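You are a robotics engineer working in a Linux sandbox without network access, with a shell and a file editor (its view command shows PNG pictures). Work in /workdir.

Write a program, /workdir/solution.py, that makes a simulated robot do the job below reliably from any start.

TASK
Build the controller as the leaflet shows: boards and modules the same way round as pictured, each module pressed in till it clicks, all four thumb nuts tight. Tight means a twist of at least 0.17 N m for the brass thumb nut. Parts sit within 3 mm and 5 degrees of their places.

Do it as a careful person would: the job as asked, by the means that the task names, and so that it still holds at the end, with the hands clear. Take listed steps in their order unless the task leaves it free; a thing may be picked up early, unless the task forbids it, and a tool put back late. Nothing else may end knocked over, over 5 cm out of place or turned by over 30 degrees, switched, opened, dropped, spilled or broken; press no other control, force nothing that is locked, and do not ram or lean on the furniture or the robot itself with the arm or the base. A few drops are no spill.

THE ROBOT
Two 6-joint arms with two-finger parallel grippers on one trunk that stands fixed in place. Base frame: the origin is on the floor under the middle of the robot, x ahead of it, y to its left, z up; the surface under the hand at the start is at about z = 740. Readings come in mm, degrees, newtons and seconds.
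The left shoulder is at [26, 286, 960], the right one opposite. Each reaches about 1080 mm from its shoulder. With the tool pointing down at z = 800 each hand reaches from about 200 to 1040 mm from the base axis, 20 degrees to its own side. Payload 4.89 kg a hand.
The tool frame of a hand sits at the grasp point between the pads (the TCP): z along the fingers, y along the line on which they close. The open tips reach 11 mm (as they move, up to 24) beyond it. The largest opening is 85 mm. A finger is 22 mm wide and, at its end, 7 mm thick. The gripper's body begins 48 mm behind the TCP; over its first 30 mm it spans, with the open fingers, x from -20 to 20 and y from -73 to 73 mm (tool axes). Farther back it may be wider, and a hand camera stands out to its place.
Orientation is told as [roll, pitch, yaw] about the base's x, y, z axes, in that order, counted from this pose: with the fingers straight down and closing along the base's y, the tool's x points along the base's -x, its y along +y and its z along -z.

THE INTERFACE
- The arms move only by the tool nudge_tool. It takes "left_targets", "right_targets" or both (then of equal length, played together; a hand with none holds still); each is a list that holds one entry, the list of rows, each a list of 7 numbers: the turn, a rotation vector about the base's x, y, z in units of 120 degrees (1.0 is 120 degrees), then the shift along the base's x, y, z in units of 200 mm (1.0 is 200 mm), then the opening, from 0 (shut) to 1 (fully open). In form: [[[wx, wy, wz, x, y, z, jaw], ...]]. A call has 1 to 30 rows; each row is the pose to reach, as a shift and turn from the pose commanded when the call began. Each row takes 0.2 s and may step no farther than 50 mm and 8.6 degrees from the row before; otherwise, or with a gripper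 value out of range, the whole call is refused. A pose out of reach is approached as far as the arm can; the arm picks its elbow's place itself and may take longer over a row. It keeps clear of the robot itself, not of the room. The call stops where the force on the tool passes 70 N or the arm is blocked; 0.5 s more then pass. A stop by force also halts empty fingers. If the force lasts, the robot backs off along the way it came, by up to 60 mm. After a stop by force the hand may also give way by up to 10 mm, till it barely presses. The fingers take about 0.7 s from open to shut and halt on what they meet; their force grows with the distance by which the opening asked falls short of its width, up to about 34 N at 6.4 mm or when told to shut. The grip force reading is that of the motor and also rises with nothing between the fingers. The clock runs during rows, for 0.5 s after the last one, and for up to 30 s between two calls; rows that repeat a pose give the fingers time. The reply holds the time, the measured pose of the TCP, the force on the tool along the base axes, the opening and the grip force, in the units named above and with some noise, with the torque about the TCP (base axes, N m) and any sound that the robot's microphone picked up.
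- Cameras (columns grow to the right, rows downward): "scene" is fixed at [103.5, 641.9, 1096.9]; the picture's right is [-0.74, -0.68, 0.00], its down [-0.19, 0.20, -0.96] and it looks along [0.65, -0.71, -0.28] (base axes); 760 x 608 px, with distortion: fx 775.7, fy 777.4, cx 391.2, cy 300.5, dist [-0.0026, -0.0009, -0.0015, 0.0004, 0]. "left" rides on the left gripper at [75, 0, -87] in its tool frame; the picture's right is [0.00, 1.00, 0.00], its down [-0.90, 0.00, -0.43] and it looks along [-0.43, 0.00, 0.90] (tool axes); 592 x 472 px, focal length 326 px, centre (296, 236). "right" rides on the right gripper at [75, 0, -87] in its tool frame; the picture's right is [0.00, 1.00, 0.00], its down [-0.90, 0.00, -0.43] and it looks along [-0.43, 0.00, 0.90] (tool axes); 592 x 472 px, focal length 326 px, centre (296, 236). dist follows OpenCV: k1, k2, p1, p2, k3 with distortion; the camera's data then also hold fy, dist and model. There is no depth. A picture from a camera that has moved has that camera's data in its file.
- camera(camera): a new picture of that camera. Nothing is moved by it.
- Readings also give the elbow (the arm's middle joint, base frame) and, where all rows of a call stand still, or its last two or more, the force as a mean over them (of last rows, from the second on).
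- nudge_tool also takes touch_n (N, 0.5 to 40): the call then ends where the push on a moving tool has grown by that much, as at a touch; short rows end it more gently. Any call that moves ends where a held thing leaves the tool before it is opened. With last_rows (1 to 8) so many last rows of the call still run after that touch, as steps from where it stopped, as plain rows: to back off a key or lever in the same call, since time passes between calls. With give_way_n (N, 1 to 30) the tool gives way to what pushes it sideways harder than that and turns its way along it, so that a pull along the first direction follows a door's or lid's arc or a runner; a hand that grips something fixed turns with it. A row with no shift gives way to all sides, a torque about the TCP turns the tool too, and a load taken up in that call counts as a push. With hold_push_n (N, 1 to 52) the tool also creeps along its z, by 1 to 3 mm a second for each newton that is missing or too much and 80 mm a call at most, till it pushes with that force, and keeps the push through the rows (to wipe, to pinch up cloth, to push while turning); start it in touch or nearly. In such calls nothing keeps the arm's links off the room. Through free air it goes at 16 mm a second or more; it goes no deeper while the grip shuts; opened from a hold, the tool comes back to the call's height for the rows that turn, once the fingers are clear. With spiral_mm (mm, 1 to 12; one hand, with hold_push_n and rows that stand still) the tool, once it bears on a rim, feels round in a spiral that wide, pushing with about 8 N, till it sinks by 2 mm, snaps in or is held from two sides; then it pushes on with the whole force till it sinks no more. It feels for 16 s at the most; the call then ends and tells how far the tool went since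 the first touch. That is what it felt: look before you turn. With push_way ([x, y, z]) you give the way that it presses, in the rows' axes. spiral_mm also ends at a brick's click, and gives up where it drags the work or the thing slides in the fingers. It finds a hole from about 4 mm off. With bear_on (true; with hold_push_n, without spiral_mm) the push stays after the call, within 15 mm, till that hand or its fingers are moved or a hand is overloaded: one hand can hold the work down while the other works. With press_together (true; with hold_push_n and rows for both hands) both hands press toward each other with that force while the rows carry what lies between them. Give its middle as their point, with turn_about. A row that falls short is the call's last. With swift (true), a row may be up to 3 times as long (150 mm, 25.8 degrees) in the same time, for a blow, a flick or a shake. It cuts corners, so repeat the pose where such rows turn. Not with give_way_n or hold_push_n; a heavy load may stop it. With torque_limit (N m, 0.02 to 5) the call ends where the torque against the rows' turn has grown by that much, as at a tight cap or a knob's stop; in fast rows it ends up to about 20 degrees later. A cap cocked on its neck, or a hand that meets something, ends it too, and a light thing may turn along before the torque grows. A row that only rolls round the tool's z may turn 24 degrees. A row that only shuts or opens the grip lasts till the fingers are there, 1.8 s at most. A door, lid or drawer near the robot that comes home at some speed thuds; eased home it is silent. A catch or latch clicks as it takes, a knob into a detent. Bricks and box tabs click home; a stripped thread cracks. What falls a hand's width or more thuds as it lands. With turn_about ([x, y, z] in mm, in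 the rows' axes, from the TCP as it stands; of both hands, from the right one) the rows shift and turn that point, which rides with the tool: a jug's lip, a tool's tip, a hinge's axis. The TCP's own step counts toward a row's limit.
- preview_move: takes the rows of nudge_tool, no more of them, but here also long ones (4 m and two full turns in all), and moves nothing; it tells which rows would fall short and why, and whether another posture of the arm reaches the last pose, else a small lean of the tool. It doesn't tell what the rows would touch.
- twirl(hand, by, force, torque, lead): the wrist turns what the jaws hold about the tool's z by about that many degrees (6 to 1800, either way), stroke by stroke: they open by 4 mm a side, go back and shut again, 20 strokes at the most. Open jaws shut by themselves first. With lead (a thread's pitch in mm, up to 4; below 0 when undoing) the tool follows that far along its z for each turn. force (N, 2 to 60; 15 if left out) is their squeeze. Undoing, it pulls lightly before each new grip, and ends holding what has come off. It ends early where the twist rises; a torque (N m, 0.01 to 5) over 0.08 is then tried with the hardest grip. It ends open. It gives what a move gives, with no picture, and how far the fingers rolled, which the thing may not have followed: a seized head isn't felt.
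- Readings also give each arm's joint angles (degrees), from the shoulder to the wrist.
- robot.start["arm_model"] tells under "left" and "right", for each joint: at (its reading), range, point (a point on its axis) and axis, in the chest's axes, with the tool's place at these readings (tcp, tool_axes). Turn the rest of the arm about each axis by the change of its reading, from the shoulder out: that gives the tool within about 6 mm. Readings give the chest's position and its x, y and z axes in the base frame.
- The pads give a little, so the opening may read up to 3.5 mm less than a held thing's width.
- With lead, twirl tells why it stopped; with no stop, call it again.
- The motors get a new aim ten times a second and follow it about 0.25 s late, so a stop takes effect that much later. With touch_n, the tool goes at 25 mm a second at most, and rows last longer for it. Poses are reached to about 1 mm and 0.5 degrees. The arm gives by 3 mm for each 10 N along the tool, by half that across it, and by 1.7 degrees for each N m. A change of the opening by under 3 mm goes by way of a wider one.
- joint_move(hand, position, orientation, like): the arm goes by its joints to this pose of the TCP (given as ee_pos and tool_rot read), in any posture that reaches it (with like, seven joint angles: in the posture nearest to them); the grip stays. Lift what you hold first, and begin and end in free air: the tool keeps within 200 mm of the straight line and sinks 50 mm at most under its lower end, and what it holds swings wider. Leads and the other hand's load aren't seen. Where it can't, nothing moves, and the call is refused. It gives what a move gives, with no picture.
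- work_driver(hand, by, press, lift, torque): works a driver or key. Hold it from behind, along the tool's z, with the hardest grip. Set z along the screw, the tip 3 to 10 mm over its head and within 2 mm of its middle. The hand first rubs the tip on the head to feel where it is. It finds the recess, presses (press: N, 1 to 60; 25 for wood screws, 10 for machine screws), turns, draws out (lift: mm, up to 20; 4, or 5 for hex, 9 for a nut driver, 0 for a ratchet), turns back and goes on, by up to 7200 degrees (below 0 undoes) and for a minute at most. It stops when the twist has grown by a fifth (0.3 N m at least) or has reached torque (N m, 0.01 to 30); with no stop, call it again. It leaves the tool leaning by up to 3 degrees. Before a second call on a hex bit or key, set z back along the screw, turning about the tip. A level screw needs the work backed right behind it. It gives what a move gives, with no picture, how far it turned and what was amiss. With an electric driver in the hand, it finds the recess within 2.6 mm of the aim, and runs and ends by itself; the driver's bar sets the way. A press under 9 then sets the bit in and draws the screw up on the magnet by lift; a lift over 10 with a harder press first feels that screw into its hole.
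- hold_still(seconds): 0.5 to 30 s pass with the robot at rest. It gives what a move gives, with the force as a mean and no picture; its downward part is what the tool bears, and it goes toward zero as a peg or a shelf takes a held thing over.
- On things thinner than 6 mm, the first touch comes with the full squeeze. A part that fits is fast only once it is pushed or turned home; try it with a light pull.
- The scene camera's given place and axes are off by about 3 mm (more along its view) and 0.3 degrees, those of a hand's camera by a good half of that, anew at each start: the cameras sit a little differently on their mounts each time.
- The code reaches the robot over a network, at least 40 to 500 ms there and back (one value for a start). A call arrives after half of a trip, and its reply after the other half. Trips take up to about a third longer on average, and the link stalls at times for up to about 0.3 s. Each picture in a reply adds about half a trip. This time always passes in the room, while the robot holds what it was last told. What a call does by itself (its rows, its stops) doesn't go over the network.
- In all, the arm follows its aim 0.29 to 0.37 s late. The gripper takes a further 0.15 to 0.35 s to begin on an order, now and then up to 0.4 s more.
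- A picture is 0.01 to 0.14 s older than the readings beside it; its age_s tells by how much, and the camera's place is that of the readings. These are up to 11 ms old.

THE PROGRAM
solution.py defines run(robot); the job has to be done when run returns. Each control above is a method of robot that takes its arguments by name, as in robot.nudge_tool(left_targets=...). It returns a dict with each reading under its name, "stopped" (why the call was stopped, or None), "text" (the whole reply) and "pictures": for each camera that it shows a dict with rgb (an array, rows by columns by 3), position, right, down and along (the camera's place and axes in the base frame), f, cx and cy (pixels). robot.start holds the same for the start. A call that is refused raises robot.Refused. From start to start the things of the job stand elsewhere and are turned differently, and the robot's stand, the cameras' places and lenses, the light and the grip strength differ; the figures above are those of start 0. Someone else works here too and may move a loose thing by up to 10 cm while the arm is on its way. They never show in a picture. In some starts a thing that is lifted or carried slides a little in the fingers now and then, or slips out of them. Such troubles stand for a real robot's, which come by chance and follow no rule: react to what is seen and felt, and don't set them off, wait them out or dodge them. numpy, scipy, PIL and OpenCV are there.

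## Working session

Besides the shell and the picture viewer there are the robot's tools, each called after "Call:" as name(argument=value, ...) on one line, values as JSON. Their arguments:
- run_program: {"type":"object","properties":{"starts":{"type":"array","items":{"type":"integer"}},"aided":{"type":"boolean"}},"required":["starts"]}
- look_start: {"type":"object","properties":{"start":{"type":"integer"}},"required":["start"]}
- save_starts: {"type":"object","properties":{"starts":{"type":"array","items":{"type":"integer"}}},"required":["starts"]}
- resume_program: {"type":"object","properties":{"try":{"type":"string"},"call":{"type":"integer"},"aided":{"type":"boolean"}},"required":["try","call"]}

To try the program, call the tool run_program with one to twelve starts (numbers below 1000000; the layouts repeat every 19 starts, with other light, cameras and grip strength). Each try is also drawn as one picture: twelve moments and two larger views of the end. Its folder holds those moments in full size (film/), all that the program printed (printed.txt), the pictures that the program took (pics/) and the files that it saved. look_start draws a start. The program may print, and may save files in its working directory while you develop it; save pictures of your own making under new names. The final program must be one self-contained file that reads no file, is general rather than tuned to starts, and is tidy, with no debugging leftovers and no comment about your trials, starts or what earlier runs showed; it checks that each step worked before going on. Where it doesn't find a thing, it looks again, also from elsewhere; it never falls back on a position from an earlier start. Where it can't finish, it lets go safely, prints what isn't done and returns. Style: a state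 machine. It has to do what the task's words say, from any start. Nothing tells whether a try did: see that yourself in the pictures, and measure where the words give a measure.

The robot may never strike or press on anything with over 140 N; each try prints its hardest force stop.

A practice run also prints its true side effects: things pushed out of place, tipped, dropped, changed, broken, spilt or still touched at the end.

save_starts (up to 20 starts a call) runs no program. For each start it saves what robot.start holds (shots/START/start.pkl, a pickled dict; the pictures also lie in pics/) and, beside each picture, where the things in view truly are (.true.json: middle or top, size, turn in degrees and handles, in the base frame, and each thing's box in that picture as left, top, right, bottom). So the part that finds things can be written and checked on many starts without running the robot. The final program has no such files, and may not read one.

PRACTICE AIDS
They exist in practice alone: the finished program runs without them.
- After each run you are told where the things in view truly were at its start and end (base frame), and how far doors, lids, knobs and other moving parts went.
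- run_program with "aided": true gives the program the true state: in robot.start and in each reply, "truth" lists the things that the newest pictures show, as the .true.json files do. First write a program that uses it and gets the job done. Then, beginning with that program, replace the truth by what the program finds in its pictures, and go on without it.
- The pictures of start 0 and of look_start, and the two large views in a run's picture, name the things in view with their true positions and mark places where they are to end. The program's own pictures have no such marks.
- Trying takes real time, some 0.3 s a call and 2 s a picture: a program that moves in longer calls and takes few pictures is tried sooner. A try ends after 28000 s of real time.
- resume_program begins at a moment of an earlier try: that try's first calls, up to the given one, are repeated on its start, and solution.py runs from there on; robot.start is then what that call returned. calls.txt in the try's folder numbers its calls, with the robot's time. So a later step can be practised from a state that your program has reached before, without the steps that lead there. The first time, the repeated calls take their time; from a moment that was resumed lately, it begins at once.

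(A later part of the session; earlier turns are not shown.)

Call:
run_program(starts=[3040,3041,3042,3043,3044,3045,3046,3047,3048,3049])

```text
start 3040: the program ran to its end; ended at 1845 s after 653 calls; force stops 0; side effects: none; picture: runs/025_start3040/film.png
truly, at the start (base frame, mm): controller base middle [668.0, 40.0, 775.0], turned -90.0 degrees; power board middle [502.0, 157.0, 756.0], turned -67.0 degrees; logic board middle [742.0, 298.0, 765.0], turned -90.0 degrees; long red spacer middle [488.0, -163.0, 763.0], turned 134.0 degrees; long red spacer middle [766.0, -390.0, 763.0], turned 168.0 degrees; long red spacer middle [737.0, -138.0, 767.0], turned -17.0 degrees; long red spacer middle [652.0, -74.0, 763.0], turned 26.0 degrees; motor driver module middle [652.0, -379.0, 753.0], turned 146.0 degrees; motor driver module middle [888.0, -289.0, 753.0], turned 116.0 degrees; plug-in relay middle [884.0, -227.0, 758.0], turned 25.0 degrees; blade fuse middle [603.0, -133.0, 758.0], turned 29.0 degrees; processor module middle [467.0, -40.0, 750.0], turned 51.0 degrees; radio module middle [778.0, -106.0, 754.0], turned -80.0 degrees; terminal plug middle [792.0, 115.0, 752.0], turned 30.0 degrees; terminal plug middle [797.0, 3.0, 752.0], turned -171.0 degrees; brass thumb nut middle [554.0, -353.0, 746.0], turned -163.0 degrees
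truly, at the end (base frame, mm): controller base middle [667.0, 39.0, 775.0], turned -89.0 degrees; power board middle [667.0, 38.0, 771.0], turned -89.0 degrees; logic board middle [664.0, 39.0, 814.0], turned -89.0 degrees; long red spacer middle [626.0, -34.0, 780.0], turned -147.0 degrees; long red spacer middle [624.0, 110.0, 780.0], turned -35.0 degrees; motor driver module middle [646.0, 79.0, 772.0], turned -89.0 degrees; plug-in relay middle [687.0, -5.0, 777.0], turned -89.0 degrees; blade fuse middle [645.0, -5.0, 773.0], turned -89.0 degrees; processor module middle [666.0, 78.0, 817.0], turned -89.0 degrees; radio module middle [670.0, 0.0, 816.0], turned -89.0 degrees; terminal plug middle [705.0, 21.0, 819.0], turned -90.0 degrees; terminal plug middle [705.0, 58.0, 819.0], turned -90.0 degrees; brass thumb nut middle [626.0, -34.0, 811.0], turned -112.0 degrees; brass thumb nut middle [708.0, 111.0, 811.0], turned 108.0 degrees; brass thumb nut middle [710.0, -33.0, 811.0], turned -152.0 degrees; brass thumb nut middle [624.0, 110.0, 811.0], turned -78.0 degrees
Setback in grasp: the fingers did not shut on the power board
Setback in approach: the power board is no longer where it was
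The controller is built.

start 3041: the program ran to its end; ended at 1664 s after 623 calls; force stops 0; side effects: none; picture: runs/025_start3041/film.png
truly, at the start (base frame, mm): controller base middle [600.0, 37.0, 775.0], turned -19.0 degrees; power board middle [489.0, 283.0, 765.0], turned -45.0 degrees; logic board middle [714.0, 277.0, 765.0], turned -93.0 degrees; long red spacer middle [632.0, -132.0, 767.0], turned -6.0 degrees; long red spacer middle [525.0, -347.0, 763.0], turned -156.0 degrees; long red spacer middle [847.0, -196.0, 763.0], turned -163.0 degrees; long red spacer middle [686.0, -272.0, 767.0], turned 63.0 degrees; motor driver module middle [526.0, -151.0, 753.0], turned 160.0 degrees; motor driver module middle [862.0, -242.0, 753.0], turned -38.0 degrees; plug-in relay middle [843.0, -345.0, 758.0], turned -16.0 degrees; blade fuse middle [669.0, -103.0, 758.0], turned -143.0 degrees; processor module middle [741.0, 92.0, 750.0], turned 167.0 degrees; radio module middle [507.0, -88.0, 750.0], turned -60.0 degrees; terminal plug middle [624.0, -349.0, 752.0], turned 160.0 degrees; terminal plug middle [770.0, -188.0, 756.0], turned 144.0 degrees; brass thumb nut middle [568.0, -355.0, 746.0], turned 155.0 degrees
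truly, at the end (base frame, mm): controller base middle [597.0, 37.0, 775.0], turned -19.0 degrees; power board middle [596.0, 37.0, 771.0], turned -19.0 degrees; logic board middle [596.0, 35.0, 814.0], turned -19.0 degrees; long red spacer middle [542.0, 101.0, 780.0], turned 41.0 degrees; long red spacer middle [651.0, -25.0, 780.0], turned 159.0 degrees; long red spacer middle [515.0, 21.0, 780.0], turned -20.0 degrees; motor driver module middle [550.0, 31.0, 772.0], turned -19.0 degrees; blade fuse middle [630.0, 1.0, 773.0], turned -19.0 degrees; processor module middle [559.0, 50.0, 817.0], turned -19.0 degrees; radio module middle [634.0, 27.0, 816.0], turned -19.0 degrees; terminal plug middle [591.0, 80.0, 819.0], turned -19.0 degrees; terminal plug middle [627.0, 67.0, 819.0], turned -19.0 degrees; brass thumb nut middle [679.0, 54.0, 811.0], turned -108.0 degrees; brass thumb nut middle [515.0, 21.0, 811.0], turned 75.0 degrees; brass thumb nut middle [543.0, 100.0, 811.0], turned 143.0 degrees; brass thumb nut middle [651.0, -26.0, 811.0], turned -68.0 degrees
Setback in approach: the spacer lies otherwise than it seemed
The controller is built.

start 3042: the program ran to its end; ended at 1643 s after 714 calls; force stops 0; side effects: none; picture: runs/025_start3042/film.png
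truly, at the start (base frame, mm): controller base middle [698.0, 39.0, 775.0], turned -132.0 degrees; power board middle [553.0, 312.0, 768.0], turned -58.0 degrees; logic board middle [750.0, 273.0, 765.0], turned -88.0 degrees; long red spacer middle [546.0, -130.0, 763.0], turned -130.0 degrees; long red spacer middle [863.0, -282.0, 763.0], turned 176.0 degrees; long red spacer middle [610.0, -414.0, 763.0], turned 146.0 degrees; long red spacer middle [737.0, -171.0, 767.0], turned -168.0 degrees; motor driver module middle [737.0, -224.0, 757.0], turned 61.0 degrees; motor driver module middle [474.0, -194.0, 753.0], turned -88.0 degrees; plug-in relay middle [546.0, -31.0, 758.0], turned -88.0 degrees; blade fuse middle [658.0, -94.0, 758.0], turned -179.0 degrees; processor module middle [577.0, -284.0, 754.0], turned -57.0 degrees; radio module middle [504.0, -83.0, 750.0], turned 109.0 degrees; terminal plug middle [679.0, -131.0, 756.0], turned 94.0 degrees; terminal plug middle [594.0, -231.0, 756.0], turned -135.0 degrees; brass thumb nut middle [493.0, -7.0, 746.0], turned 82.0 degrees
truly, at the end (base frame, mm): controller base middle [695.0, 40.0, 775.0], turned -130.0 degrees; power board middle [695.0, 40.0, 771.0], turned -130.0 degrees; logic board middle [692.0, 41.0, 814.0], turned -130.0 degrees; long red spacer middle [617.0, 12.0, 780.0], turned 166.0 degrees; long red spacer middle [708.0, 122.0, 780.0], turned 169.0 degrees; long red spacer middle [681.0, -43.0, 780.0], turned -139.0 degrees; plug-in relay middle [682.0, -5.0, 777.0], turned -130.0 degrees; blade fuse middle [650.0, 22.0, 773.0], turned -130.0 degrees; processor module middle [719.0, 70.0, 817.0], turned -130.0 degrees; radio module middle [671.0, 8.0, 816.0], turned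 -130.0 degrees; terminal plug middle [712.0, 1.0, 819.0], turned -129.0 degrees; terminal plug middle [736.0, 30.0, 819.0], turned -130.0 degrees; brass thumb nut middle [709.0, 122.0, 811.0], turned 88.0 degrees; brass thumb nut middle [681.0, -42.0, 811.0], turned 75.0 degrees; brass thumb nut middle [616.0, 12.0, 811.0], turned -154.0 degrees; brass thumb nut middle [773.0, 68.0, 811.0], turned -28.0 degrees
Setback in grasp: the fingers did not shut on the driver
Setback in approach: the driver is no longer where it was
Setback in carry: stopped in row 12 (left hand): the held thing left the tool; the commanded pose is now the measured one
Setback in approach: no hand can get at the nut
Setback in approach: no hand can get at the nut
Setback in approach: no hand can get at the nut
Setback in approach: no hand can get at the nut
Setback in approach: the nut lies otherwise than it seemed
Setback in approach: the nut lies otherwise than it seemed
Setback in carry: stopped in row 17 (right hand): the held thing left the tool; the commanded pose is now the measured one
The controller is built.

start 3043: the program ran to its end; ended at 1611 s after 671 calls; force stops 0; side effects: none; picture: runs/025_start3043/film.png
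truly, at the start (base frame, mm): controller base middle [618.0, -10.0, 775.0], turned -90.0 degrees; power board middle [517.0, 305.0, 770.0], turned -106.0 degrees; logic board middle [682.0, 236.0, 765.0], turned -98.0 degrees; long red spacer middle [515.0, 56.0, 763.0], turned -38.0 degrees; long red spacer middle [579.0, -370.0, 763.0], turned -121.0 degrees; long red spacer middle [757.0, -74.0, 763.0], turned 43.0 degrees; long red spacer middle [398.0, -365.0, 763.0], turned -173.0 degrees; motor driver module middle [827.0, -341.0, 753.0], turned 96.0 degrees; motor driver module middle [681.0, -274.0, 757.0], turned -120.0 degrees; plug-in relay middle [345.0, -216.0, 758.0], turned -49.0 degrees; blade fuse middle [735.0, 50.0, 754.0], turned 81.0 degrees; processor module middle [628.0, -424.0, 750.0], turned 40.0 degrees; radio module middle [715.0, -357.0, 754.0], turned -44.0 degrees; terminal plug middle [797.0, -395.0, 752.0], turned -176.0 degrees; terminal plug middle [428.0, -308.0, 752.0], turned -136.0 degrees; brass thumb nut middle [518.0, -84.0, 746.0], turned 54.0 degrees
truly, at the end (base frame, mm): controller base middle [617.0, -10.0, 775.0], turned -90.0 degrees; power board middle [618.0, -11.0, 771.0], turned -90.0 degrees; logic board middle [614.0, -10.0, 814.0], turned -90.0 degrees; long red spacer middle [659.0, 62.0, 780.0], turned -30.0 degrees; long red spacer middle [576.0, -83.0, 780.0], turned -90.0 degrees; long red spacer middle [660.0, -82.0, 780.0], turned 34.0 degrees; long red spacer middle [575.0, 61.0, 780.0], turned -150.0 degrees; motor driver module middle [597.0, 31.0, 772.0], turned -89.0 degrees; motor driver module middle [639.0, 32.0, 772.0], turned -89.0 degrees; plug-in relay middle [637.0, -54.0, 777.0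], turned -89.0 degrees; blade fuse middle [595.0, -54.0, 773.0], turned -90.0 degrees; processor module middle [616.0, 29.0, 817.0], turned -90.0 degrees; radio module middle [620.0, -49.0, 816.0], turned -90.0 degrees; terminal plug middle [655.0, -30.0, 819.0], turned -89.0 degrees; terminal plug middle [655.0, 9.0, 819.0], turned -89.0 degrees; brass thumb nut middle [576.0, -83.0, 811.0], turned 165.0 degrees
Setback in approach: the spacer lies otherwise than it seemed
Setback in approach: the spacer lies otherwise than it seemed
Setback in carry: stopped in row 1 (right hand): the held thing left the tool; the commanded pose is now the measured one
The controller is built.

start 3044: the program ran to its end; ended at 1665 s after 761 calls; force stops 0; side effects: none; picture: runs/025_start3044/film.png
truly, at the start (base frame, mm): controller base middle [768.0, 40.0, 775.0], turned -90.0 degrees; power board middle [653.0, 286.0, 769.0], turned -155.0 degrees; logic board middle [823.0, 345.0, 765.0], turned -75.0 degrees; long red spacer middle [934.0, -204.0, 746.0], turned -94.0 degrees; long red spacer middle [654.0, 36.0, 763.0], turned -62.0 degrees; long red spacer middle [645.0, -316.0, 763.0], turned -110.0 degrees; long red spacer middle [879.0, 35.0, 763.0], turned 95.0 degrees; motor driver module middle [615.0, -226.0, 753.0], turned 158.0 degrees; motor driver module middle [656.0, -376.0, 753.0], turned -61.0 degrees; plug-in relay middle [561.0, -152.0, 758.0], turned -70.0 degrees; blade fuse middle [1031.0, -181.0, 754.0], turned 45.0 degrees; processor module middle [1026.0, -256.0, 750.0], turned 112.0 degrees; radio module middle [894.0, 85.0, 750.0], turned 130.0 degrees; terminal plug middle [637.0, -16.0, 752.0], turned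 -71.0 degrees; terminal plug middle [724.0, -189.0, 756.0], turned 107.0 degrees; brass thumb nut middle [515.0, -160.0, 746.0], turned -24.0 degrees
truly, at the end (base frame, mm): controller base middle [766.0, 37.0, 775.0], turned -91.0 degrees; power board middle [765.0, 37.0, 771.0], turned -92.0 degrees; logic board middle [763.0, 38.0, 814.0], turned -92.0 degrees; long red spacer middle [726.0, 110.0, 780.0], turned -31.0 degrees; long red spacer middle [722.0, -34.0, 780.0], turned -90.0 degrees; motor driver module middle [746.0, 80.0, 772.0], turned -92.0 degrees; processor module middle [767.0, 77.0, 817.0], turned -92.0 degrees; radio module middle [767.0, -1.0, 816.0], turned -92.0 degrees; terminal plug middle [803.0, 17.0, 819.0], turned -92.0 degrees; terminal plug middle [805.0, 55.0, 819.0], turned -92.0 degrees; brass thumb nut middle [810.0, 108.0, 811.0], turned 68.0 degrees; brass thumb nut middle [722.0, -34.0, 811.0], turned -170.0 degrees; brass thumb nut middle [806.0, -36.0, 811.0], turned 159.0 degrees; brass thumb nut middle [726.0, 110.0, 811.0], turned 66.0 degrees
Setback in slide_on: the power board did not go down the studs
Setback in carry: stopped in row 1 (left hand): the held thing left the tool; the commanded pose is now the measured one
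Setback in approach: the nut is no longer where it was
Setback in approach: the plug lies otherwise than it seemed
The controller is built.

start 3045: the program ran to its end; ended at 1991 s after 1082 calls; force stops 0; side effects: none; picture: runs/025_start3045/film.png
truly, at the start (base frame, mm): controller base middle [768.0, 40.0, 775.0], turned -90.0 degrees; power board middle [649.0, 274.0, 768.0], turned -127.0 degrees; logic board middle [817.0, 330.0, 764.0], turned -83.0 degrees; long red spacer middle [625.0, -197.0, 746.0], turned -95.0 degrees; long red spacer middle [735.0, -332.0, 763.0], turned -70.0 degrees; long red spacer middle [920.0, -27.0, 763.0], turned -10.0 degrees; long red spacer middle [758.0, -270.0, 767.0], turned 69.0 degrees; motor driver module middle [652.0, -26.0, 753.0], turned -165.0 degrees; motor driver module middle [888.0, 65.0, 753.0], turned -67.0 degrees; plug-in relay middle [857.0, -221.0, 762.0], turned 41.0 degrees; blade fuse middle [611.0, 86.0, 754.0], turned 4.0 degrees; processor module middle [528.0, -120.0, 750.0], turned 93.0 degrees; radio module middle [889.0, -121.0, 754.0], turned 177.0 degrees; terminal plug middle [781.0, -182.0, 756.0], turned 180.0 degrees; terminal plug middle [901.0, 10.0, 752.0], turned -131.0 degrees; brass thumb nut middle [564.0, -26.0, 746.0], turned 150.0 degrees
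truly, at the end (base frame, mm): controller base middle [767.0, 41.0, 775.0], turned -90.0 degrees; power board middle [767.0, 41.0, 771.0], turned -90.0 degrees; logic board middle [765.0, 41.0, 814.0], turned -90.0 degrees; long red spacer middle [726.0, 113.0, 780.0], turned -157.0 degrees; long red spacer middle [725.0, -31.0, 780.0], turned -36.0 degrees; motor driver module middle [746.0, 84.0, 772.0], turned -90.0 degrees; blade fuse middle [744.0, -1.0, 773.0], turned -90.0 degrees; processor module middle [528.0, -120.0, 750.0], turned 93.0 degrees; radio module middle [890.0, -121.0, 754.0], turned 177.0 degrees; terminal plug middle [781.0, -182.0, 756.0], turned 180.0 degrees; terminal plug middle [901.0, 10.0, 752.0], turned -131.0 degrees; brass thumb nut middle [810.0, 113.0, 811.0], turned -115.0 degrees; brass thumb nut middle [809.0, -31.0, 811.0], turned 7.0 degrees; brass thumb nut middle [725.0, -31.0, 811.0], turned 65.0 degrees; brass thumb nut middle [1133.0, -569.0, 752.0], turned 175.0 degrees
Setback in approach: the spacer is no longer where it was
Setback in carry: stopped in row 9 (right hand): the held thing left the tool; the commanded pose is now the measured one
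Setback in sweep: no nut is to be seen
Setback in approach: no hand can get at the nut
Setback in look_nearby: the right arm has no place to look from
Setback in sweep: no nut is to be seen
Setback in sweep: no nut is to be seen
Setback in sweep: no nut is to be seen
Setback in approach: no hand can get at the nut
Setback in look_nearby: the right arm has no place to look from
Setback in sweep: no nut is to be seen
Setback in sweep: no nut is to be seen
Setback in sweep: no nut is to be seen
Setback in approach: no hand can get at the nut
Setback in look_nearby: the right arm has no place to look from
Setback in sweep: no nut is to be seen
Setback in sweep: no nut is to be seen
Setback in sweep: no nut is to be seen
Setback in approach: no hand can get at the nut
Setback in look_nearby: the right arm has no place to look from
Not done: nut, radio, processor, plug, plug

start 3046: the program ran to its end; ended at 1505 s after 639 calls; force stops 0; side effects: none; picture: runs/025_start3046/film.png
truly, at the start (base frame, mm): controller base middle [543.0, 84.0, 775.0], turned -178.0 degrees; power board middle [576.0, 292.0, 765.0], turned -156.0 degrees; logic board middle [778.0, 137.0, 759.0], turned -115.0 degrees; long red spacer middle [907.0, -239.0, 763.0], turned -117.0 degrees; long red spacer middle [857.0, -319.0, 763.0], turned -163.0 degrees; long red spacer middle [943.0, -289.0, 763.0], turned 152.0 degrees; long red spacer middle [673.0, 58.0, 763.0], turned -53.0 degrees; motor driver module middle [626.0, -119.0, 757.0], turned -127.0 degrees; motor driver module middle [657.0, -228.0, 757.0], turned -122.0 degrees; plug-in relay middle [939.0, -197.0, 758.0], turned 116.0 degrees; blade fuse middle [509.0, -259.0, 754.0], turned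 34.0 degrees; processor module middle [533.0, -302.0, 750.0], turned -84.0 degrees; radio module middle [699.0, -64.0, 750.0], turned -88.0 degrees; terminal plug middle [603.0, -23.0, 752.0], turned 178.0 degrees; terminal plug middle [726.0, -195.0, 756.0], turned -54.0 degrees; brass thumb nut middle [806.0, -45.0, 746.0], turned 34.0 degrees
truly, at the end (base frame, mm): controller base middle [540.0, 84.0, 775.0], turned -178.0 degrees; power board middle [539.0, 84.0, 771.0], turned -178.0 degrees; logic board middle [540.0, 86.0, 814.0], turned -178.0 degrees; long red spacer middle [470.0, 40.0, 780.0], turned 179.0 degrees; long red spacer middle [614.0, 45.0, 780.0], turned -54.0 degrees; motor driver module middle [582.0, 65.0, 772.0], turned -178.0 degrees; motor driver module middle [581.0, 107.0, 772.0], turned -177.0 degrees; blade fuse middle [496.0, 106.0, 773.0], turned -178.0 degrees; processor module middle [579.0, 86.0, 817.0], turned -178.0 degrees; radio module middle [501.0, 80.0, 816.0], turned -178.0 degrees; terminal plug middle [523.0, 45.0, 819.0], turned -177.0 degrees; terminal plug middle [561.0, 46.0, 819.0], turned -178.0 degrees; brass thumb nut middle [466.0, 124.0, 811.0], turned 122.0 degrees; brass thumb nut middle [469.0, 40.0, 811.0], turned -31.0 degrees; brass thumb nut middle [613.0, 45.0, 811.0], turned -71.0 degrees; brass thumb nut middle [610.0, 129.0, 811.0], turned 26.0 degrees
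The controller is built.

start 3047: the program ran to its end; ended at 4079 s after 859 calls; force stops 0; side effects: none; picture: runs/025_start3047/film.png
truly, at the start (base frame, mm): controller base middle [771.0, 31.0, 775.0], turned -94.0 degrees; power board middle [597.0, 361.0, 767.0], turned 38.0 degrees; logic board middle [810.0, 381.0, 763.0], turned 83.0 degrees; long red spacer middle [644.0, -221.0, 763.0], turned 136.0 degrees; long red spacer middle [877.0, -52.0, 763.0], turned -60.0 degrees; long red spacer middle [943.0, -196.0, 763.0], turned 87.0 degrees; long red spacer middle [731.0, -406.0, 763.0], turned 159.0 degrees; motor driver module middle [788.0, -105.0, 757.0], turned -158.0 degrees; motor driver module middle [709.0, -115.0, 757.0], turned 142.0 degrees; plug-in relay middle [1010.0, -257.0, 758.0], turned 161.0 degrees; blade fuse middle [610.0, 138.0, 754.0], turned -104.0 degrees; processor module middle [960.0, -341.0, 750.0], turned 130.0 degrees; radio module middle [616.0, 23.0, 750.0], turned -84.0 degrees; terminal plug middle [810.0, -408.0, 752.0], turned -94.0 degrees; terminal plug middle [880.0, 113.0, 752.0], turned -3.0 degrees; brass thumb nut middle [668.0, 9.0, 746.0], turned 156.0 degrees
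truly, at the end (base frame, mm): controller base middle [768.0, 32.0, 775.0], turned -93.0 degrees; power board middle [767.0, 32.0, 771.0], turned -93.0 degrees; logic board middle [764.0, 32.0, 814.0], turned -93.0 degrees; long red spacer middle [722.0, -38.0, 780.0], turned -35.0 degrees; long red spacer middle [730.0, 106.0, 780.0], turned 93.0 degrees; motor driver module middle [748.0, 75.0, 772.0], turned -93.0 degrees; processor module middle [960.0, -341.0, 750.0], turned 130.0 degrees; radio module middle [616.0, 23.0, 750.0], turned -84.0 degrees; terminal plug middle [810.0, -408.0, 752.0], turned -94.0 degrees; terminal plug middle [880.0, 113.0, 752.0], turned -3.0 degrees; brass thumb nut middle [813.0, 102.0, 811.0], turned 56.0 degrees; brass thumb nut middle [806.0, -42.0, 811.0], turned -36.0 degrees; brass thumb nut middle [722.0, -38.0, 811.0], turned -23.0 degrees; brass thumb nut middle [729.0, 106.0, 811.0], turned 27.0 degrees
Setback in check: the power board is not at its place
Setback in start_nut: stopped in row 7 (right hand): the held thing left the tool; the commanded pose is now the measured one
Setback in approach: the nut is no longer where it was
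Setback in approach: the nut lies otherwise than it seemed
Setback in approach: the nut lies otherwise than it seemed
Setback in approach: no hand can get at the nut
Setback in approach: no hand can get at the nut
Setback in approach: the nut lies otherwise than it seemed
Setback in approach: the nut lies otherwise than it seemed
Setback in approach: the nut lies otherwise than it seemed
Setback in tighten: the fingers did not shut on the nut
Setback in tighten: the nut does not get tight
Setback in tighten: the nut does not get tight
Setback in tighten: the nut does not get tight
Setback in tighten: the nut does not get tight
Setback in tighten: the fingers did not shut on the nut
Setback in approach: the nut lies otherwise than it seemed
Setback in recover: out of reach
Setback in grasp: stopped in row 2 (left hand): the held thing left the tool; the commanded pose is now the measured one
Setback in approach: the nut lies otherwise than it seemed
Not done: nut, radio, processor, plug, plug

start 3048: the program ran to its end; ended at 1547 s after 670 calls; force stops 0; side effects: none; picture: runs/025_start3048/film.png
truly, at the start (base frame, mm): controller base middle [604.0, 58.0, 775.0], turned 175.0 degrees; power board middle [498.0, 288.0, 766.0], turned -115.0 degrees; logic board middle [691.0, 296.0, 765.0], turned -177.0 degrees; long red spacer middle [600.0, -155.0, 767.0], turned -151.0 degrees; long red spacer middle [795.0, 106.0, 763.0], turned -166.0 degrees; long red spacer middle [510.0, -168.0, 763.0], turned -39.0 degrees; long red spacer middle [874.0, -356.0, 763.0], turned -140.0 degrees; motor driver module middle [611.0, -388.0, 753.0], turned 179.0 degrees; motor driver module middle [538.0, -47.0, 753.0], turned 121.0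 degrees; plug-in relay middle [548.0, -370.0, 758.0], turned -149.0 degrees; blade fuse middle [469.0, -226.0, 754.0], turned -6.0 degrees; processor module middle [757.0, -262.0, 754.0], turned 119.0 degrees; radio module middle [772.0, -59.0, 750.0], turned -98.0 degrees; terminal plug middle [666.0, -129.0, 756.0], turned -75.0 degrees; terminal plug middle [599.0, -114.0, 756.0], turned -34.0 degrees; brass thumb nut middle [811.0, -159.0, 748.0], turned 153.0 degrees
truly, at the end (base frame, mm): controller base middle [601.0, 57.0, 775.0], turned 176.0 degrees; power board middle [602.0, 57.0, 771.0], turned 175.0 degrees; logic board middle [602.0, 60.0, 814.0], turned 175.0 degrees; long red spacer middle [526.0, 21.0, 780.0], turned 178.0 degrees; long red spacer middle [670.0, 10.0, 780.0], turned -68.0 degrees; motor driver module middle [641.0, 33.0, 772.0], turned 175.0 degrees; plug-in relay middle [557.0, 42.0, 777.0], turned 175.0 degrees; processor module middle [640.0, 55.0, 817.0], turned 175.0 degrees; radio module middle [562.0, 58.0, 816.0], turned 175.0 degrees; terminal plug middle [618.0, 18.0, 819.0], turned 175.0 degrees; terminal plug middle [580.0, 21.0, 819.0], turned 175.0 degrees; brass thumb nut middle [676.0, 94.0, 811.0], turned -102.0 degrees; brass thumb nut middle [670.0, 10.0, 811.0], turned -22.0 degrees; brass thumb nut middle [526.0, 21.0, 811.0], turned -98.0 degrees; brass thumb nut middle [533.0, 104.0, 811.0], turned -7.0 degrees; board tray middle [640.0, 268.0, 747.0], turned -101.0 degrees
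Setback in approach: the nut lies otherwise than it seemed
The controller is built.

start 3049: the program ran to its end; ended at 1533 s after 640 calls; force stops 0; side effects: none; picture: runs/025_start3049/film.png
truly, at the start (base frame, mm): controller base middle [566.0, 19.0, 775.0], turned -1.0 degrees; power board middle [632.0, 356.0, 770.0], turned -2.0 degrees; logic board middle [785.0, 305.0, 765.0], turned -88.0 degrees; long red spacer middle [506.0, -178.0, 763.0], turned -166.0 degrees; long red spacer middle [722.0, 43.0, 763.0], turned -35.0 degrees; long red spacer middle [823.0, -29.0, 763.0], turned 131.0 degrees; long red spacer middle [481.0, -307.0, 763.0], turned 169.0 degrees; motor driver module middle [732.0, -361.0, 753.0], turned 122.0 degrees; motor driver module middle [804.0, 93.0, 753.0], turned -65.0 degrees; plug-in relay middle [640.0, -365.0, 758.0], turned 152.0 degrees; blade fuse middle [766.0, -63.0, 754.0], turned -120.0 degrees; processor module middle [672.0, -265.0, 754.0], turned -33.0 degrees; radio module middle [847.0, 23.0, 750.0], turned 71.0 degrees; terminal plug middle [803.0, -147.0, 756.0], turned -105.0 degrees; terminal plug middle [550.0, -216.0, 752.0], turned 59.0 degrees; brass thumb nut middle [935.0, -265.0, 746.0], turned 147.0 degrees
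truly, at the end (base frame, mm): controller base middle [566.0, 19.0, 775.0], turned -1.0 degrees; power board middle [567.0, 18.0, 771.0], turned -1.0 degrees; logic board middle [565.0, 16.0, 814.0], turned -1.0 degrees; long red spacer middle [637.0, -25.0, 780.0], turned 0.0 degrees; long red spacer middle [493.0, -22.0, 780.0], turned -114.0 degrees; motor driver module middle [524.0, -2.0, 772.0], turned -1.0 degrees; blade fuse middle [609.0, -6.0, 773.0], turned -2.0 degrees; processor module middle [526.0, 19.0, 817.0], turned -1.0 degrees; radio module middle [604.0, 20.0, 816.0], turned -1.0 degrees; terminal plug middle [586.0, 56.0, 819.0], turned -1.0 degrees; terminal plug middle [547.0, 57.0, 819.0], turned -1.0 degrees; brass thumb nut middle [493.0, -21.0, 811.0], turned -124.0 degrees; brass thumb nut middle [495.0, 63.0, 811.0], turned -57.0 degrees; brass thumb nut middle [639.0, 59.0, 811.0], turned 55.0 degrees; brass thumb nut middle [637.0, -25.0, 811.0], turned -106.0 degrees
The controller is built.
```

```bash
cd /workdir; ls; ls runs | tail -15; cat runs/025_start3047/printed.txt; ls runs/025_start3047; wc -l src/*
```

```text
build.sh
dev
pics
runs
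shots
solution.py
src
start0
tr.py
v
022_start3028
022_start3029
022_start3030
023_start3027
024_start3027
025_start3040
025_start3041
025_start3042
025_start3043
025_start3044
025_start3045
025_start3046
025_start3047
025_start3048
025_start3049
Setback in check: the power board is not at its place
Setback in start_nut: stopped in row 7 (right hand): the held thing left the tool; the commanded pose is now the measured one
Setback in approach: the nut is no longer where it was
Setback in approach: the nut lies otherwise than it seemed
Setback in approach: the nut lies otherwise than it seemed
Setback in approach: no hand can get at the nut
Setback in approach: no hand can get at the nut
Setback in approach: the nut lies otherwise than it seemed
Setback in approach: the nut lies otherwise than it seemed
Setback in approach: the nut lies otherwise than it seemed
Setback in tighten: the fingers did not shut on the nut
Setback in tighten: the nut does not get tight
Setback in tighten: the nut does not get tight
Setback in tighten: the nut does not get tight
Setback in tighten: the nut does not get tight
Setback in tighten: the fingers did not shut on the nut
Setback in approach: the nut lies otherwise than it seemed
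Setback in recover: out of reach
Setback in grasp: stopped in row 2 (left hand): the held thing left the tool; the commanded pose is now the measured one
Setback in approach: the nut lies otherwise than it seemed
Not done: nut, radio, processor, plug, plug
calls.txt
film
film.png
pics
printed.txt
solution.py
  195 src/10_geometry.py
  122 src/20_kit.py
  418 src/30_vision.py
  226 src/40_arm.py
  244 src/50_bench.py
  181 src/60_plan.py
  438 src/70_builder.py
 1824 total
```

```bash
cd /workdir; cat src/70_builder*
```

```text
# ---------------------------------------------------------------------------
# The state machine
# ---------------------------------------------------------------------------

OVERVIEWS = {'left': np.array([520.0, 120.0, 1080.0]), 'right': np.array([520.0, -330.0, 1080.0])}
CALIBRATION_TURNS = ((120, 15), (60, 0), (0, -20), (0, 15), (-65, 15), (-130, 0))
PRESS_FORCE = 17.0
NUT_PITCH = 0.8
# How far a nut that has just taken the thread is above its seat.
NUT_RUN = 3.7
# The twist asked for in one round after another (N m). A weak grip slips before the highest.
NUT_TORQUES = (0.25, 0.25, 0.25, 0.23, 0.21, 0.19)
MAX_SETBACKS = 18


class Builder:
    """Each state is a method that does its work, checks it, and gives the next state."""

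    def __init__(self, robot):
        self.robot = robot
        self.bench = Bench([Arm(robot, 'left'), Arm(robot, 'right')])
        self.uncalibrated = list(self.bench.arms)
        self.steps = list(STEPS)
        self.plan = None
        self.last_seen = None
        self.placed = False
        self.setbacks = self.misses = self.sweeps = 0

    def run(self):
        state = self.decide
        while state:
            try:
                state = state()
            except (Trouble, self.robot.Refused) as trouble:
                print(f'Setback in {state.__name__}: {trouble}')
                self.setbacks += 1
                state = None if self.setbacks > MAX_SETBACKS + 6 else self.recover
        print('Not done: ' + ', '.join(step[0] for step in self.steps) if self.steps else 'The controller is built.')

    @property
    def kind(self):
        return self.steps[0][0]

    @property
    def support(self):
        return self.bench.all(self.steps[0][1])[0]

    @property
    def seat(self):
        return self.support.pose @ pose(self.steps[0][2])

    @property
    def entry(self):
        """How far above its seat the part meets the socket's rim or the stud's tip."""
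        return (STUD_TIP if self.support.kind == 'base' else SOCKET_RIM) - self.steps[0][2][2]

    @property
    def fitting(self):
        """The state that gets this step's part onto its seat."""
        if self.support.kind != 'base':
            return self.press_in
        return self.start_nut if self.kind == 'nut' else self.slide_on

    @property
    def arm(self):
        return self.plan.arm

    @property
    def height(self):
        """How far the held part is above its goal."""
        return (self.arm.tool @ self.arm.hold - self.plan.goal)[2, 3]

    def holding_at(self, height):
        """The tool's pose that holds the part so far above its goal."""
        return shifted(self.plan.goal, height * Z) @ inverse(self.arm.hold)

    def decide(self):
        if self.setbacks > MAX_SETBACKS or not self.steps:
            return self.finish
        if not self.bench.fitted:
            return self.survey
        if self.uncalibrated:
            return self.calibrate
        if self.plan and self.arm.load:
            return self.carry
        if self.placed:
            return self.check
        if self.last_seen is not None:
            return self.look_nearby
        return self.approach if self.sweeps and self.bench.loose(self.kind) else self.sweep

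    def survey(self):
        """From high up, find the base, what stands in the way, and the walls."""
        bench, views = self.bench, []
        for offset in ((0, 0, 0), (-50, 90, -20), (60, -50, -50)):
            for arm, pitch in itertools.product(bench.arms, (5, -25)):
                arm.move(pose(OVERVIEWS[arm.side] + offset, tool_axes(0, pitch)), opening=WIDE_OPEN, dwell=1)
                views.append(arm.look())
            bench.search(views, FIXTURES)
            if bench.all('base') and bench.all('leaflet'):
                break
        if not bench.all('base'):
            raise Trouble('the base is not to be seen')
        bench.map_table(views)
        bench.search(views, ('power board', 'logic board'))
        bench.fitted = bench.all('base')
        return self.decide

    def calibrate(self):
        """Seen from several sides, the base tells how a camera sits on its hand."""
        bench, arm, base, views = self.bench, self.uncalibrated[0], self.bench.fitted[0], []
        bench.make_way_for(arm)
        for yaw, pitch in CALIBRATION_TURNS:
            like = pose(axes=tool_axes(yaw * np.sign(arm.shoulder[1]), pitch))
            views.append(bench.look_at(arm, base.pose[:3, 3] + 15 * Z, 225, like=like))
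        fit(base, views, LEVEL, search=(16, 12, 10))
        fit(base, views, LEVEL, search=WIDE_SEARCH, calibrate=True)
        if abs(base.pose[2, 3] - bench.table) < 2.5:
            base.pose = at_height(base.pose, bench.table)
            fit(base, views, STANDING, search=FINE_SEARCH, calibrate=True)
        if min(Match(base, [view]).edges for view in views) < 0.6:
            arm.mount_error[:] = np.eye(4)
            bench.forget(bench.fitted.pop())
            raise Trouble('the views of the base do not agree')
        bench.table = base.pose[2, 3]
        self.uncalibrated.remove(arm)
        return self.decide

    def sweep(self):
        """Look over the whole table for the parts that are lacking, each time from other places."""
        bench = self.bench
        stagger, distance = ((0, 330), (0.5, 280), (0.25, 240), (0.75, 300))[self.sweeps % 4]
        self.sweeps += 1
        rows = np.arange(250 - 140 * stagger - bench.walls[2], 450, 0.85 * distance)
        columns = np.arange(bench.walls[0] - 160 + 100 * stagger, 380 - 100 * stagger, -0.6 * distance)
        views = []
        for index, y in enumerate(rows):
            arm = bench.nearest_arm(Y * y)
            bench.make_way_for(arm)
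            for x in columns[::1 if index % 2 else -1]:
                like = pose(axes=tool_axes(-80 * stagger * np.sign(arm.shoulder[1]), 8))
                with contextlib.suppress(NoWay):
                    views.append(bench.look_at(arm, np.array([x, y, bench.table]), distance, like=like))
        for tray in bench.all('tray'):
            tray.pose = at_height(tray.pose, bench.table)
            fit(tray, views, STANDING, bench.besides(tray), WIDE_SEARCH)
        for leaflet in bench.all('leaflet'):
            fit(leaflet, views, LEVEL, bench.besides(leaflet), WIDE_SEARCH)
        bench.search(views)
        if not bench.loose(self.kind):
            raise Trouble(f'no {self.kind} is to be seen')
        return self.decide

    def look_nearby(self):
        """Look from two sides, other ones each time, for a part that has left its place or the hand."""
        bench, point = self.bench, self.last_seen * [1, 1, 0] + self.bench.table * Z
        arm, self.last_seen = bench.nearest_arm(point), None
        bench.make_way_for(arm)
        views = [bench.look_at(arm, point, 300, like=pose(axes=tool_axes(70 * (self.setbacks - 1))))]
        views.append(bench.look_at(arm, point, 240, unlike=views[0].camera[:3, 3]))
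        bench.update(views, [self.kind, self.plan.part.kind] if self.plan else [self.kind])
        if bench.lacking(self.kind) > 0:
            on_the_seat, match = bench.refitted(Thing(self.kind, self.seat), views, LOOSE, WIDE_SEARCH)
            bench.things += [on_the_seat] if match.good else []
        return self.decide

    def approach(self):
        """Choose a part and a grasp, go there, and measure the part from two sides."""
        bench = self.bench
        at_the_seat = [part for part in bench.loose(self.kind) if np.linalg.norm((part.pose - self.seat)[:2, 3]) < 40]
        plan = self.plan = self.choose(at_the_seat or bench.loose(self.kind))
        bench.make_way_for(plan.arm)
        bench.failed_picks.append(plan.pick)
        views = [bench.look_at(plan.arm, plan.part.middle, 170 + plan.part.shape.radius, plan.opening,
                               like=plan.hover, unlike=apply(plan.hover, CAMERA_PLACE))]
        bench.update(views)
        part = None
        if plan.part in bench.things:
            bench.go(plan.arm, plan.hover, plan.opening)
            part = bench.measure(plan.part, views + [plan.arm.look()])
        if part is None:
            self.last_seen = plan.part.middle if bench.lacking(plan.part.kind) else None
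            raise Trouble(f'the {plan.part.kind} is no longer where it was')
        bench.failed_picks.pop()
        self.plan = self.choose([part])
        if self.plan.final and self.is_set_on(part):
            self.placed = True
            return self.check
        if self.arm is not plan.arm or (np.array(gap(self.plan.hover, plan.hover)) > (25, 35)).any():
            raise Trouble(f'the {part.kind} lies otherwise than it seemed')
        return self.grasp

    def is_set_on(self, part):
        """Whether the part is on its seat already, so that it must not be lifted."""
        offset = inverse(self.seat) @ part.pose
        return (np.hypot(*offset[:2, 3]) < 3 and abs(wrap(heading(offset), REPEATS.get(self.kind, 360))) <= 30
                and offset[2, 3] < (3 if self.fitting == self.slide_on else self.entry + 2))

    def choose(self, parts):
        """The best plan for one of the parts. Where there is none, look again, and then clear the way."""
        if parts[0].kind != self.kind:
            plan = plan_aside(self.bench, parts[0])
        else:
            plan = best_plan(self.bench, parts, self.seat)
            if plan is None and self.setbacks > 1:
                plan = clearing_plan(self.bench, parts, self.seat)
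        if plan is None:
            self.lose(parts[0])
            raise Trouble(f'no hand can get at the {parts[0].kind}')
        return plan

    def lose(self, part):
        self.bench.forget(part)
        self.last_seen, self.placed = part.middle, False

    def grasp(self):
        plan, arm = self.plan, self.arm
        arm.jaw = plan.opening
        arm.settle(backed_off(plan.pick, HOVER - 10))
        arm.move(backed_off(arm.aim, 10 - HOVER), step=5, dwell=1, touch_n=5)
        self.bench.failed_picks.append(plan.pick)
        if gap(arm.tool, plan.pick)[0] > 3:
            raise Trouble('the fingers met something on their way down')
        arm.set_jaws(0)
        if not -4 < arm.opening - plan.width < 2:
            raise Trouble(f'the fingers did not shut on the {plan.part.kind}')
        self.bench.failed_picks.pop()
        missed_by = (inverse(arm.tool) @ plan.pick)[:3, 3] * [1, 0, 1]
        arm.load, arm.hold = plan.part, shifted(inverse(plan.grasp), missed_by)
        self.misses = 0
        for either in self.bench.arms:
            either.clicked = False
        arm.move(backed_off(arm.aim, HOVER), step=20)
        return self.carry

    def carry(self):
        """Bring the part over its goal, and measure the goal and how the part lies in the hand."""
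        bench, plan, arm = self.bench, self.plan, self.arm
        if not plan.final:
            bench.go(arm, self.holding_at(20))
            self.measure_hold(arm.look())
            arm.settle(self.holding_at(6))
            return self.set_down
        above = self.holding_at(self.entry + 25)
        between = (self.support.pose + plan.goal)[:3, 3] / 2
        views = [bench.look_at(arm, between, 280 if plan.part.shape.large else 240, like=above)]
        self.follow_controller(views)
        bench.go(arm, self.holding_at(self.entry + 25))
        views.append(arm.look())
        self.measure_hold(views[-1])
        if self.follow_controller(views) > 4:
            raise Trouble('the controller has moved')
        arm.settle(self.holding_at(self.entry + 4))
        return self.fitting

    def measure_hold(self, view):
        arm, part = self.arm, self.arm.load
        if not arm.holds(self.plan.width):
            raise Trouble(f'the {part.kind} has left the hand')
        held, tried = part.pose, []
        slack = BOARD_IN_HAND if part.shape.large else PART_IN_HAND
        for slid in (0, 4, 8):
            part.pose = shifted(held, -slid * Z)
            fit(part, [view], slack, pivot=backed_off(arm.tool, -18))
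            tried.append((Match(part, [view]).edges - 0.01 * slid, part.pose))
        edges, part.pose = max(tried, key=lambda entry: entry[0])
        if part.shape.large and edges < 0.45 and self.plan.final:
            self.plan.turn_back()
            raise Trouble(f'the {self.kind} is not held as it should be')
        if part.shape.large or (np.array(gap(held, part.pose)) > (2.5, 4)).any():
            arm.hold = inverse(arm.tool) @ part.pose

    def follow_controller(self, views):
        """Find the controller in the views and keep the goal on it. Gives how far the goal has moved."""
        before = self.plan.goal
        self.plan.goal = self.bench.locate(self.support, views, self.arm) @ before
        return gap(before, self.plan.goal)[0]

    def press_in(self):
        """Push the module into its socket till it clicks, or as far as the grip allows."""
        arm = self.arm
        arm.push(PRESS_FORCE)
        if not arm.clicked and self.height > self.entry / 2:
            arm.feel_for_hole(PRESS_FORCE)
        if not arm.clicked and self.height > self.entry - 1.5:
            self.miss(f'the {self.kind} did not enter its socket')
        return self.release

    def slide_on(self):
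        """Ease a board or a spacer over the tips of the studs, and lower it till it rests."""
        arm = self.arm
        arm.move(shifted(arm.aim, -9 * Z), step=1.5, dwell=2)
        if arm.force[2] > 4:
            arm.feel_for_hole(8)
        for _ in range(3):
            if 1.5 < self.height < self.entry - 2:
                arm.move(shifted(arm.aim, -Z * (self.height + 3)), step=5, touch_n=10)
        if self.height > 3.5:
            self.miss(f'the {self.kind} did not go down the studs')
        return self.release

    def start_nut(self):
        """Set the nut on its stud and take the thread with one long stroke."""
        arm = self.arm
        arm.move(shifted(arm.aim, -7 * Z), step=1.5, dwell=2)
        arm.push(6)
        if self.height > self.entry - 0.5 or self.misses:
            arm.feel_for_hole(8)
            arm.push(6)
        start, axis = arm.aim, (arm.aim @ arm.hold)[:3, 3]
        stroke = np.arange(8, min(290, WRIST_LIMIT - arm.posture(start)[1]), 8)
        jammed = arm.play([(shifted(turned_about(start, axis, turn(Z, -angle)), -Z * NUT_PITCH * angle / 360), 0)
                           for angle in stroke], torque_limit=0.15)
        if jammed:
            arm.move(start)
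        if not arm.is_held_back():
            self.miss('the nut did not take the thread')
        arm.hold = inverse(arm.tool) @ at_height(arm.tool @ arm.hold, self.seat[2, 3] + NUT_RUN)
        return self.release

    def miss(self, what):
        """Lift the part off for another try."""
        self.arm.move(at_height(self.arm.aim, self.holding_at(self.entry + 25)[2, 3]), step=15)
        raise Trouble(what)

    def set_down(self):
        """Lower the part till it touches what is under it."""
        self.setbacks += 1
        self.arm.move(shifted(self.arm.aim, -Z * (self.height + 10)), step=2, touch_n=3)
        return self.release

    def release(self):
        arm, plan = self.arm, self.plan
        plan.part.pose = arm.tool @ arm.hold
        arm.ease_off()
        arm.set_jaws(plan.width + RELEASE_PLAY)
        arm.load, self.placed = None, plan.final
        arm.move(backed_off(arm.aim, HOVER), step=20, dwell=1)
        return self.decide

    def check(self):
        """See that the part sits where it belongs, if need be from a second side."""
        bench, part = self.bench, self.plan.part
        view = bench.look_at(self.arm, part.middle, 240) if part.shape.large else self.arm.look()
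        if not (self.is_seated(view)
                or self.is_seated(bench.look_at(self.arm, part.middle, 220, unlike=view.camera[:3, 3]))):
            self.lose(part)
            raise Trouble(f'the {self.kind} is not at its place')
        if self.fitting == self.press_in and not any(arm.clicked for arm in bench.arms):
            return self.press_home
        return self.tighten if self.kind == 'nut' else self.tick_off

    def is_seated(self, view):
        bench, part = self.bench, self.plan.part
        if not part.shape.large:
            self.follow_controller([view])
        part.pose = at_height(self.plan.goal, (part.pose if self.kind == 'nut' else self.seat)[2, 3])
        seen, match = bench.refitted(part, [view])
        part.pose = seen.pose
        if part.shape.large:
            base, base_match = bench.refitted(self.support, [view], search=WIDE_SEARCH)
            if base_match.looks > 0.05 and base_match.edges > 0.65:
                bench.shift_controller(base.pose @ inverse(self.support.pose))
        return match.confirms and np.linalg.norm((part.pose - self.seat)[:2, 3]) < 3

    def press_home(self):
        """Press on the module's top with the shut fingertips till it clicks."""
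        arm, part = self.arm, self.plan.part
        top = pose(apply(part.pose, Z * part.shape.size[2]), (self.plan.goal @ self.plan.grasp)[:3, :3])
        self.bench.go(arm, backed_off(top, tip_reach(0) + 20), arm.jaw)
        arm.set_jaws(0)
        arm.settle(backed_off(top, tip_reach(0) + 3))
        arm.push(2 * PRESS_FORCE)
        arm.move(backed_off(top, tip_reach(0) + 20), step=10)
        if not arm.clicked:
            self.lose(part)
            raise Trouble(f'the {self.kind} does not click')
        return self.tick_off

    def tighten(self):
        """Run the nut down its stud till the twist has risen to the torque."""
        arm, nut = self.arm, self.plan.part
        _, grasp, width = next(grasps(GRIPS['nut'], (0,)))
        tool = pose(apply(nut.pose, grasp[:3, 3]), TOOL_DOWN)
        tool = pose(tool[:3, 3], tool_axes(arm.posture(tool)[1] + 60))
        self.bench.go(arm, backed_off(tool, HOVER), width + RELEASE_PLAY + 4)
        for torque in NUT_TORQUES:
            arm.settle(tool)
            reply = arm.twirl(by=1080, torque=torque, lead=NUT_PITCH)
            if not arm.holds(width):
                self.lose(nut)
                raise Trouble('the fingers did not shut on the nut')
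            gap_left = max(0, (nut.pose - self.seat)[2, 3] - NUT_PITCH * reply['fingers rolled'] / 360)
            nut.pose = at_height(nut.pose, self.seat[2, 3] + gap_left)
            if 'torque' in str(reply['stopped']) and gap_left < 2.5:
                arm.move(backed_off(arm.aim, HOVER), step=20)
                return self.tick_off
            tool = at_height(pose(arm.tool[:3, 3], tool[:3, :3]), (nut.pose @ grasp)[2, 3])
        raise Trouble('the nut does not get tight')

    def tick_off(self):
        self.bench.fitted.append(self.plan.part)
        self.bench.failed_picks.clear()
        self.steps.pop(0)
        self.setbacks, self.placed = 0, False
        return self.decide

    def recover(self):
        """Get the hand free. Note a part that has slipped out; one that keeps missing is to be grasped anew."""
        if self.plan:
            arm = self.arm
            if arm.load:
                arm.set_jaws(0)
                if not arm.holds(self.plan.width):
                    self.bench.forget(arm.load)
                    arm.load, self.last_seen = None, arm.tool[:3, 3]
                self.misses += 1
                if self.misses == 3:
                    self.plan.turn_back()
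            elif arm.jaw < 2:
                arm.set_jaws(max(arm.opening + RELEASE_PLAY, self.plan.opening))
            if not arm.load and arm.tool[2, 3] < self.bench.table + 120:
                arm.move(backed_off(arm.tool, HOVER), step=20)
        return self.decide

    def finish(self):
        """Put back what is still held, and take the hands away."""
        if self.plan and self.arm.load:
            self.plan.turn_back()
            return self.carry if self.setbacks <= MAX_SETBACKS + 1 else self.set_down
        for arm in self.bench.arms:
            self.bench.make_way_for(arm)
        return None


def run(robot):
    cv2.setNumThreads(1)
    Builder(robot).run()
```

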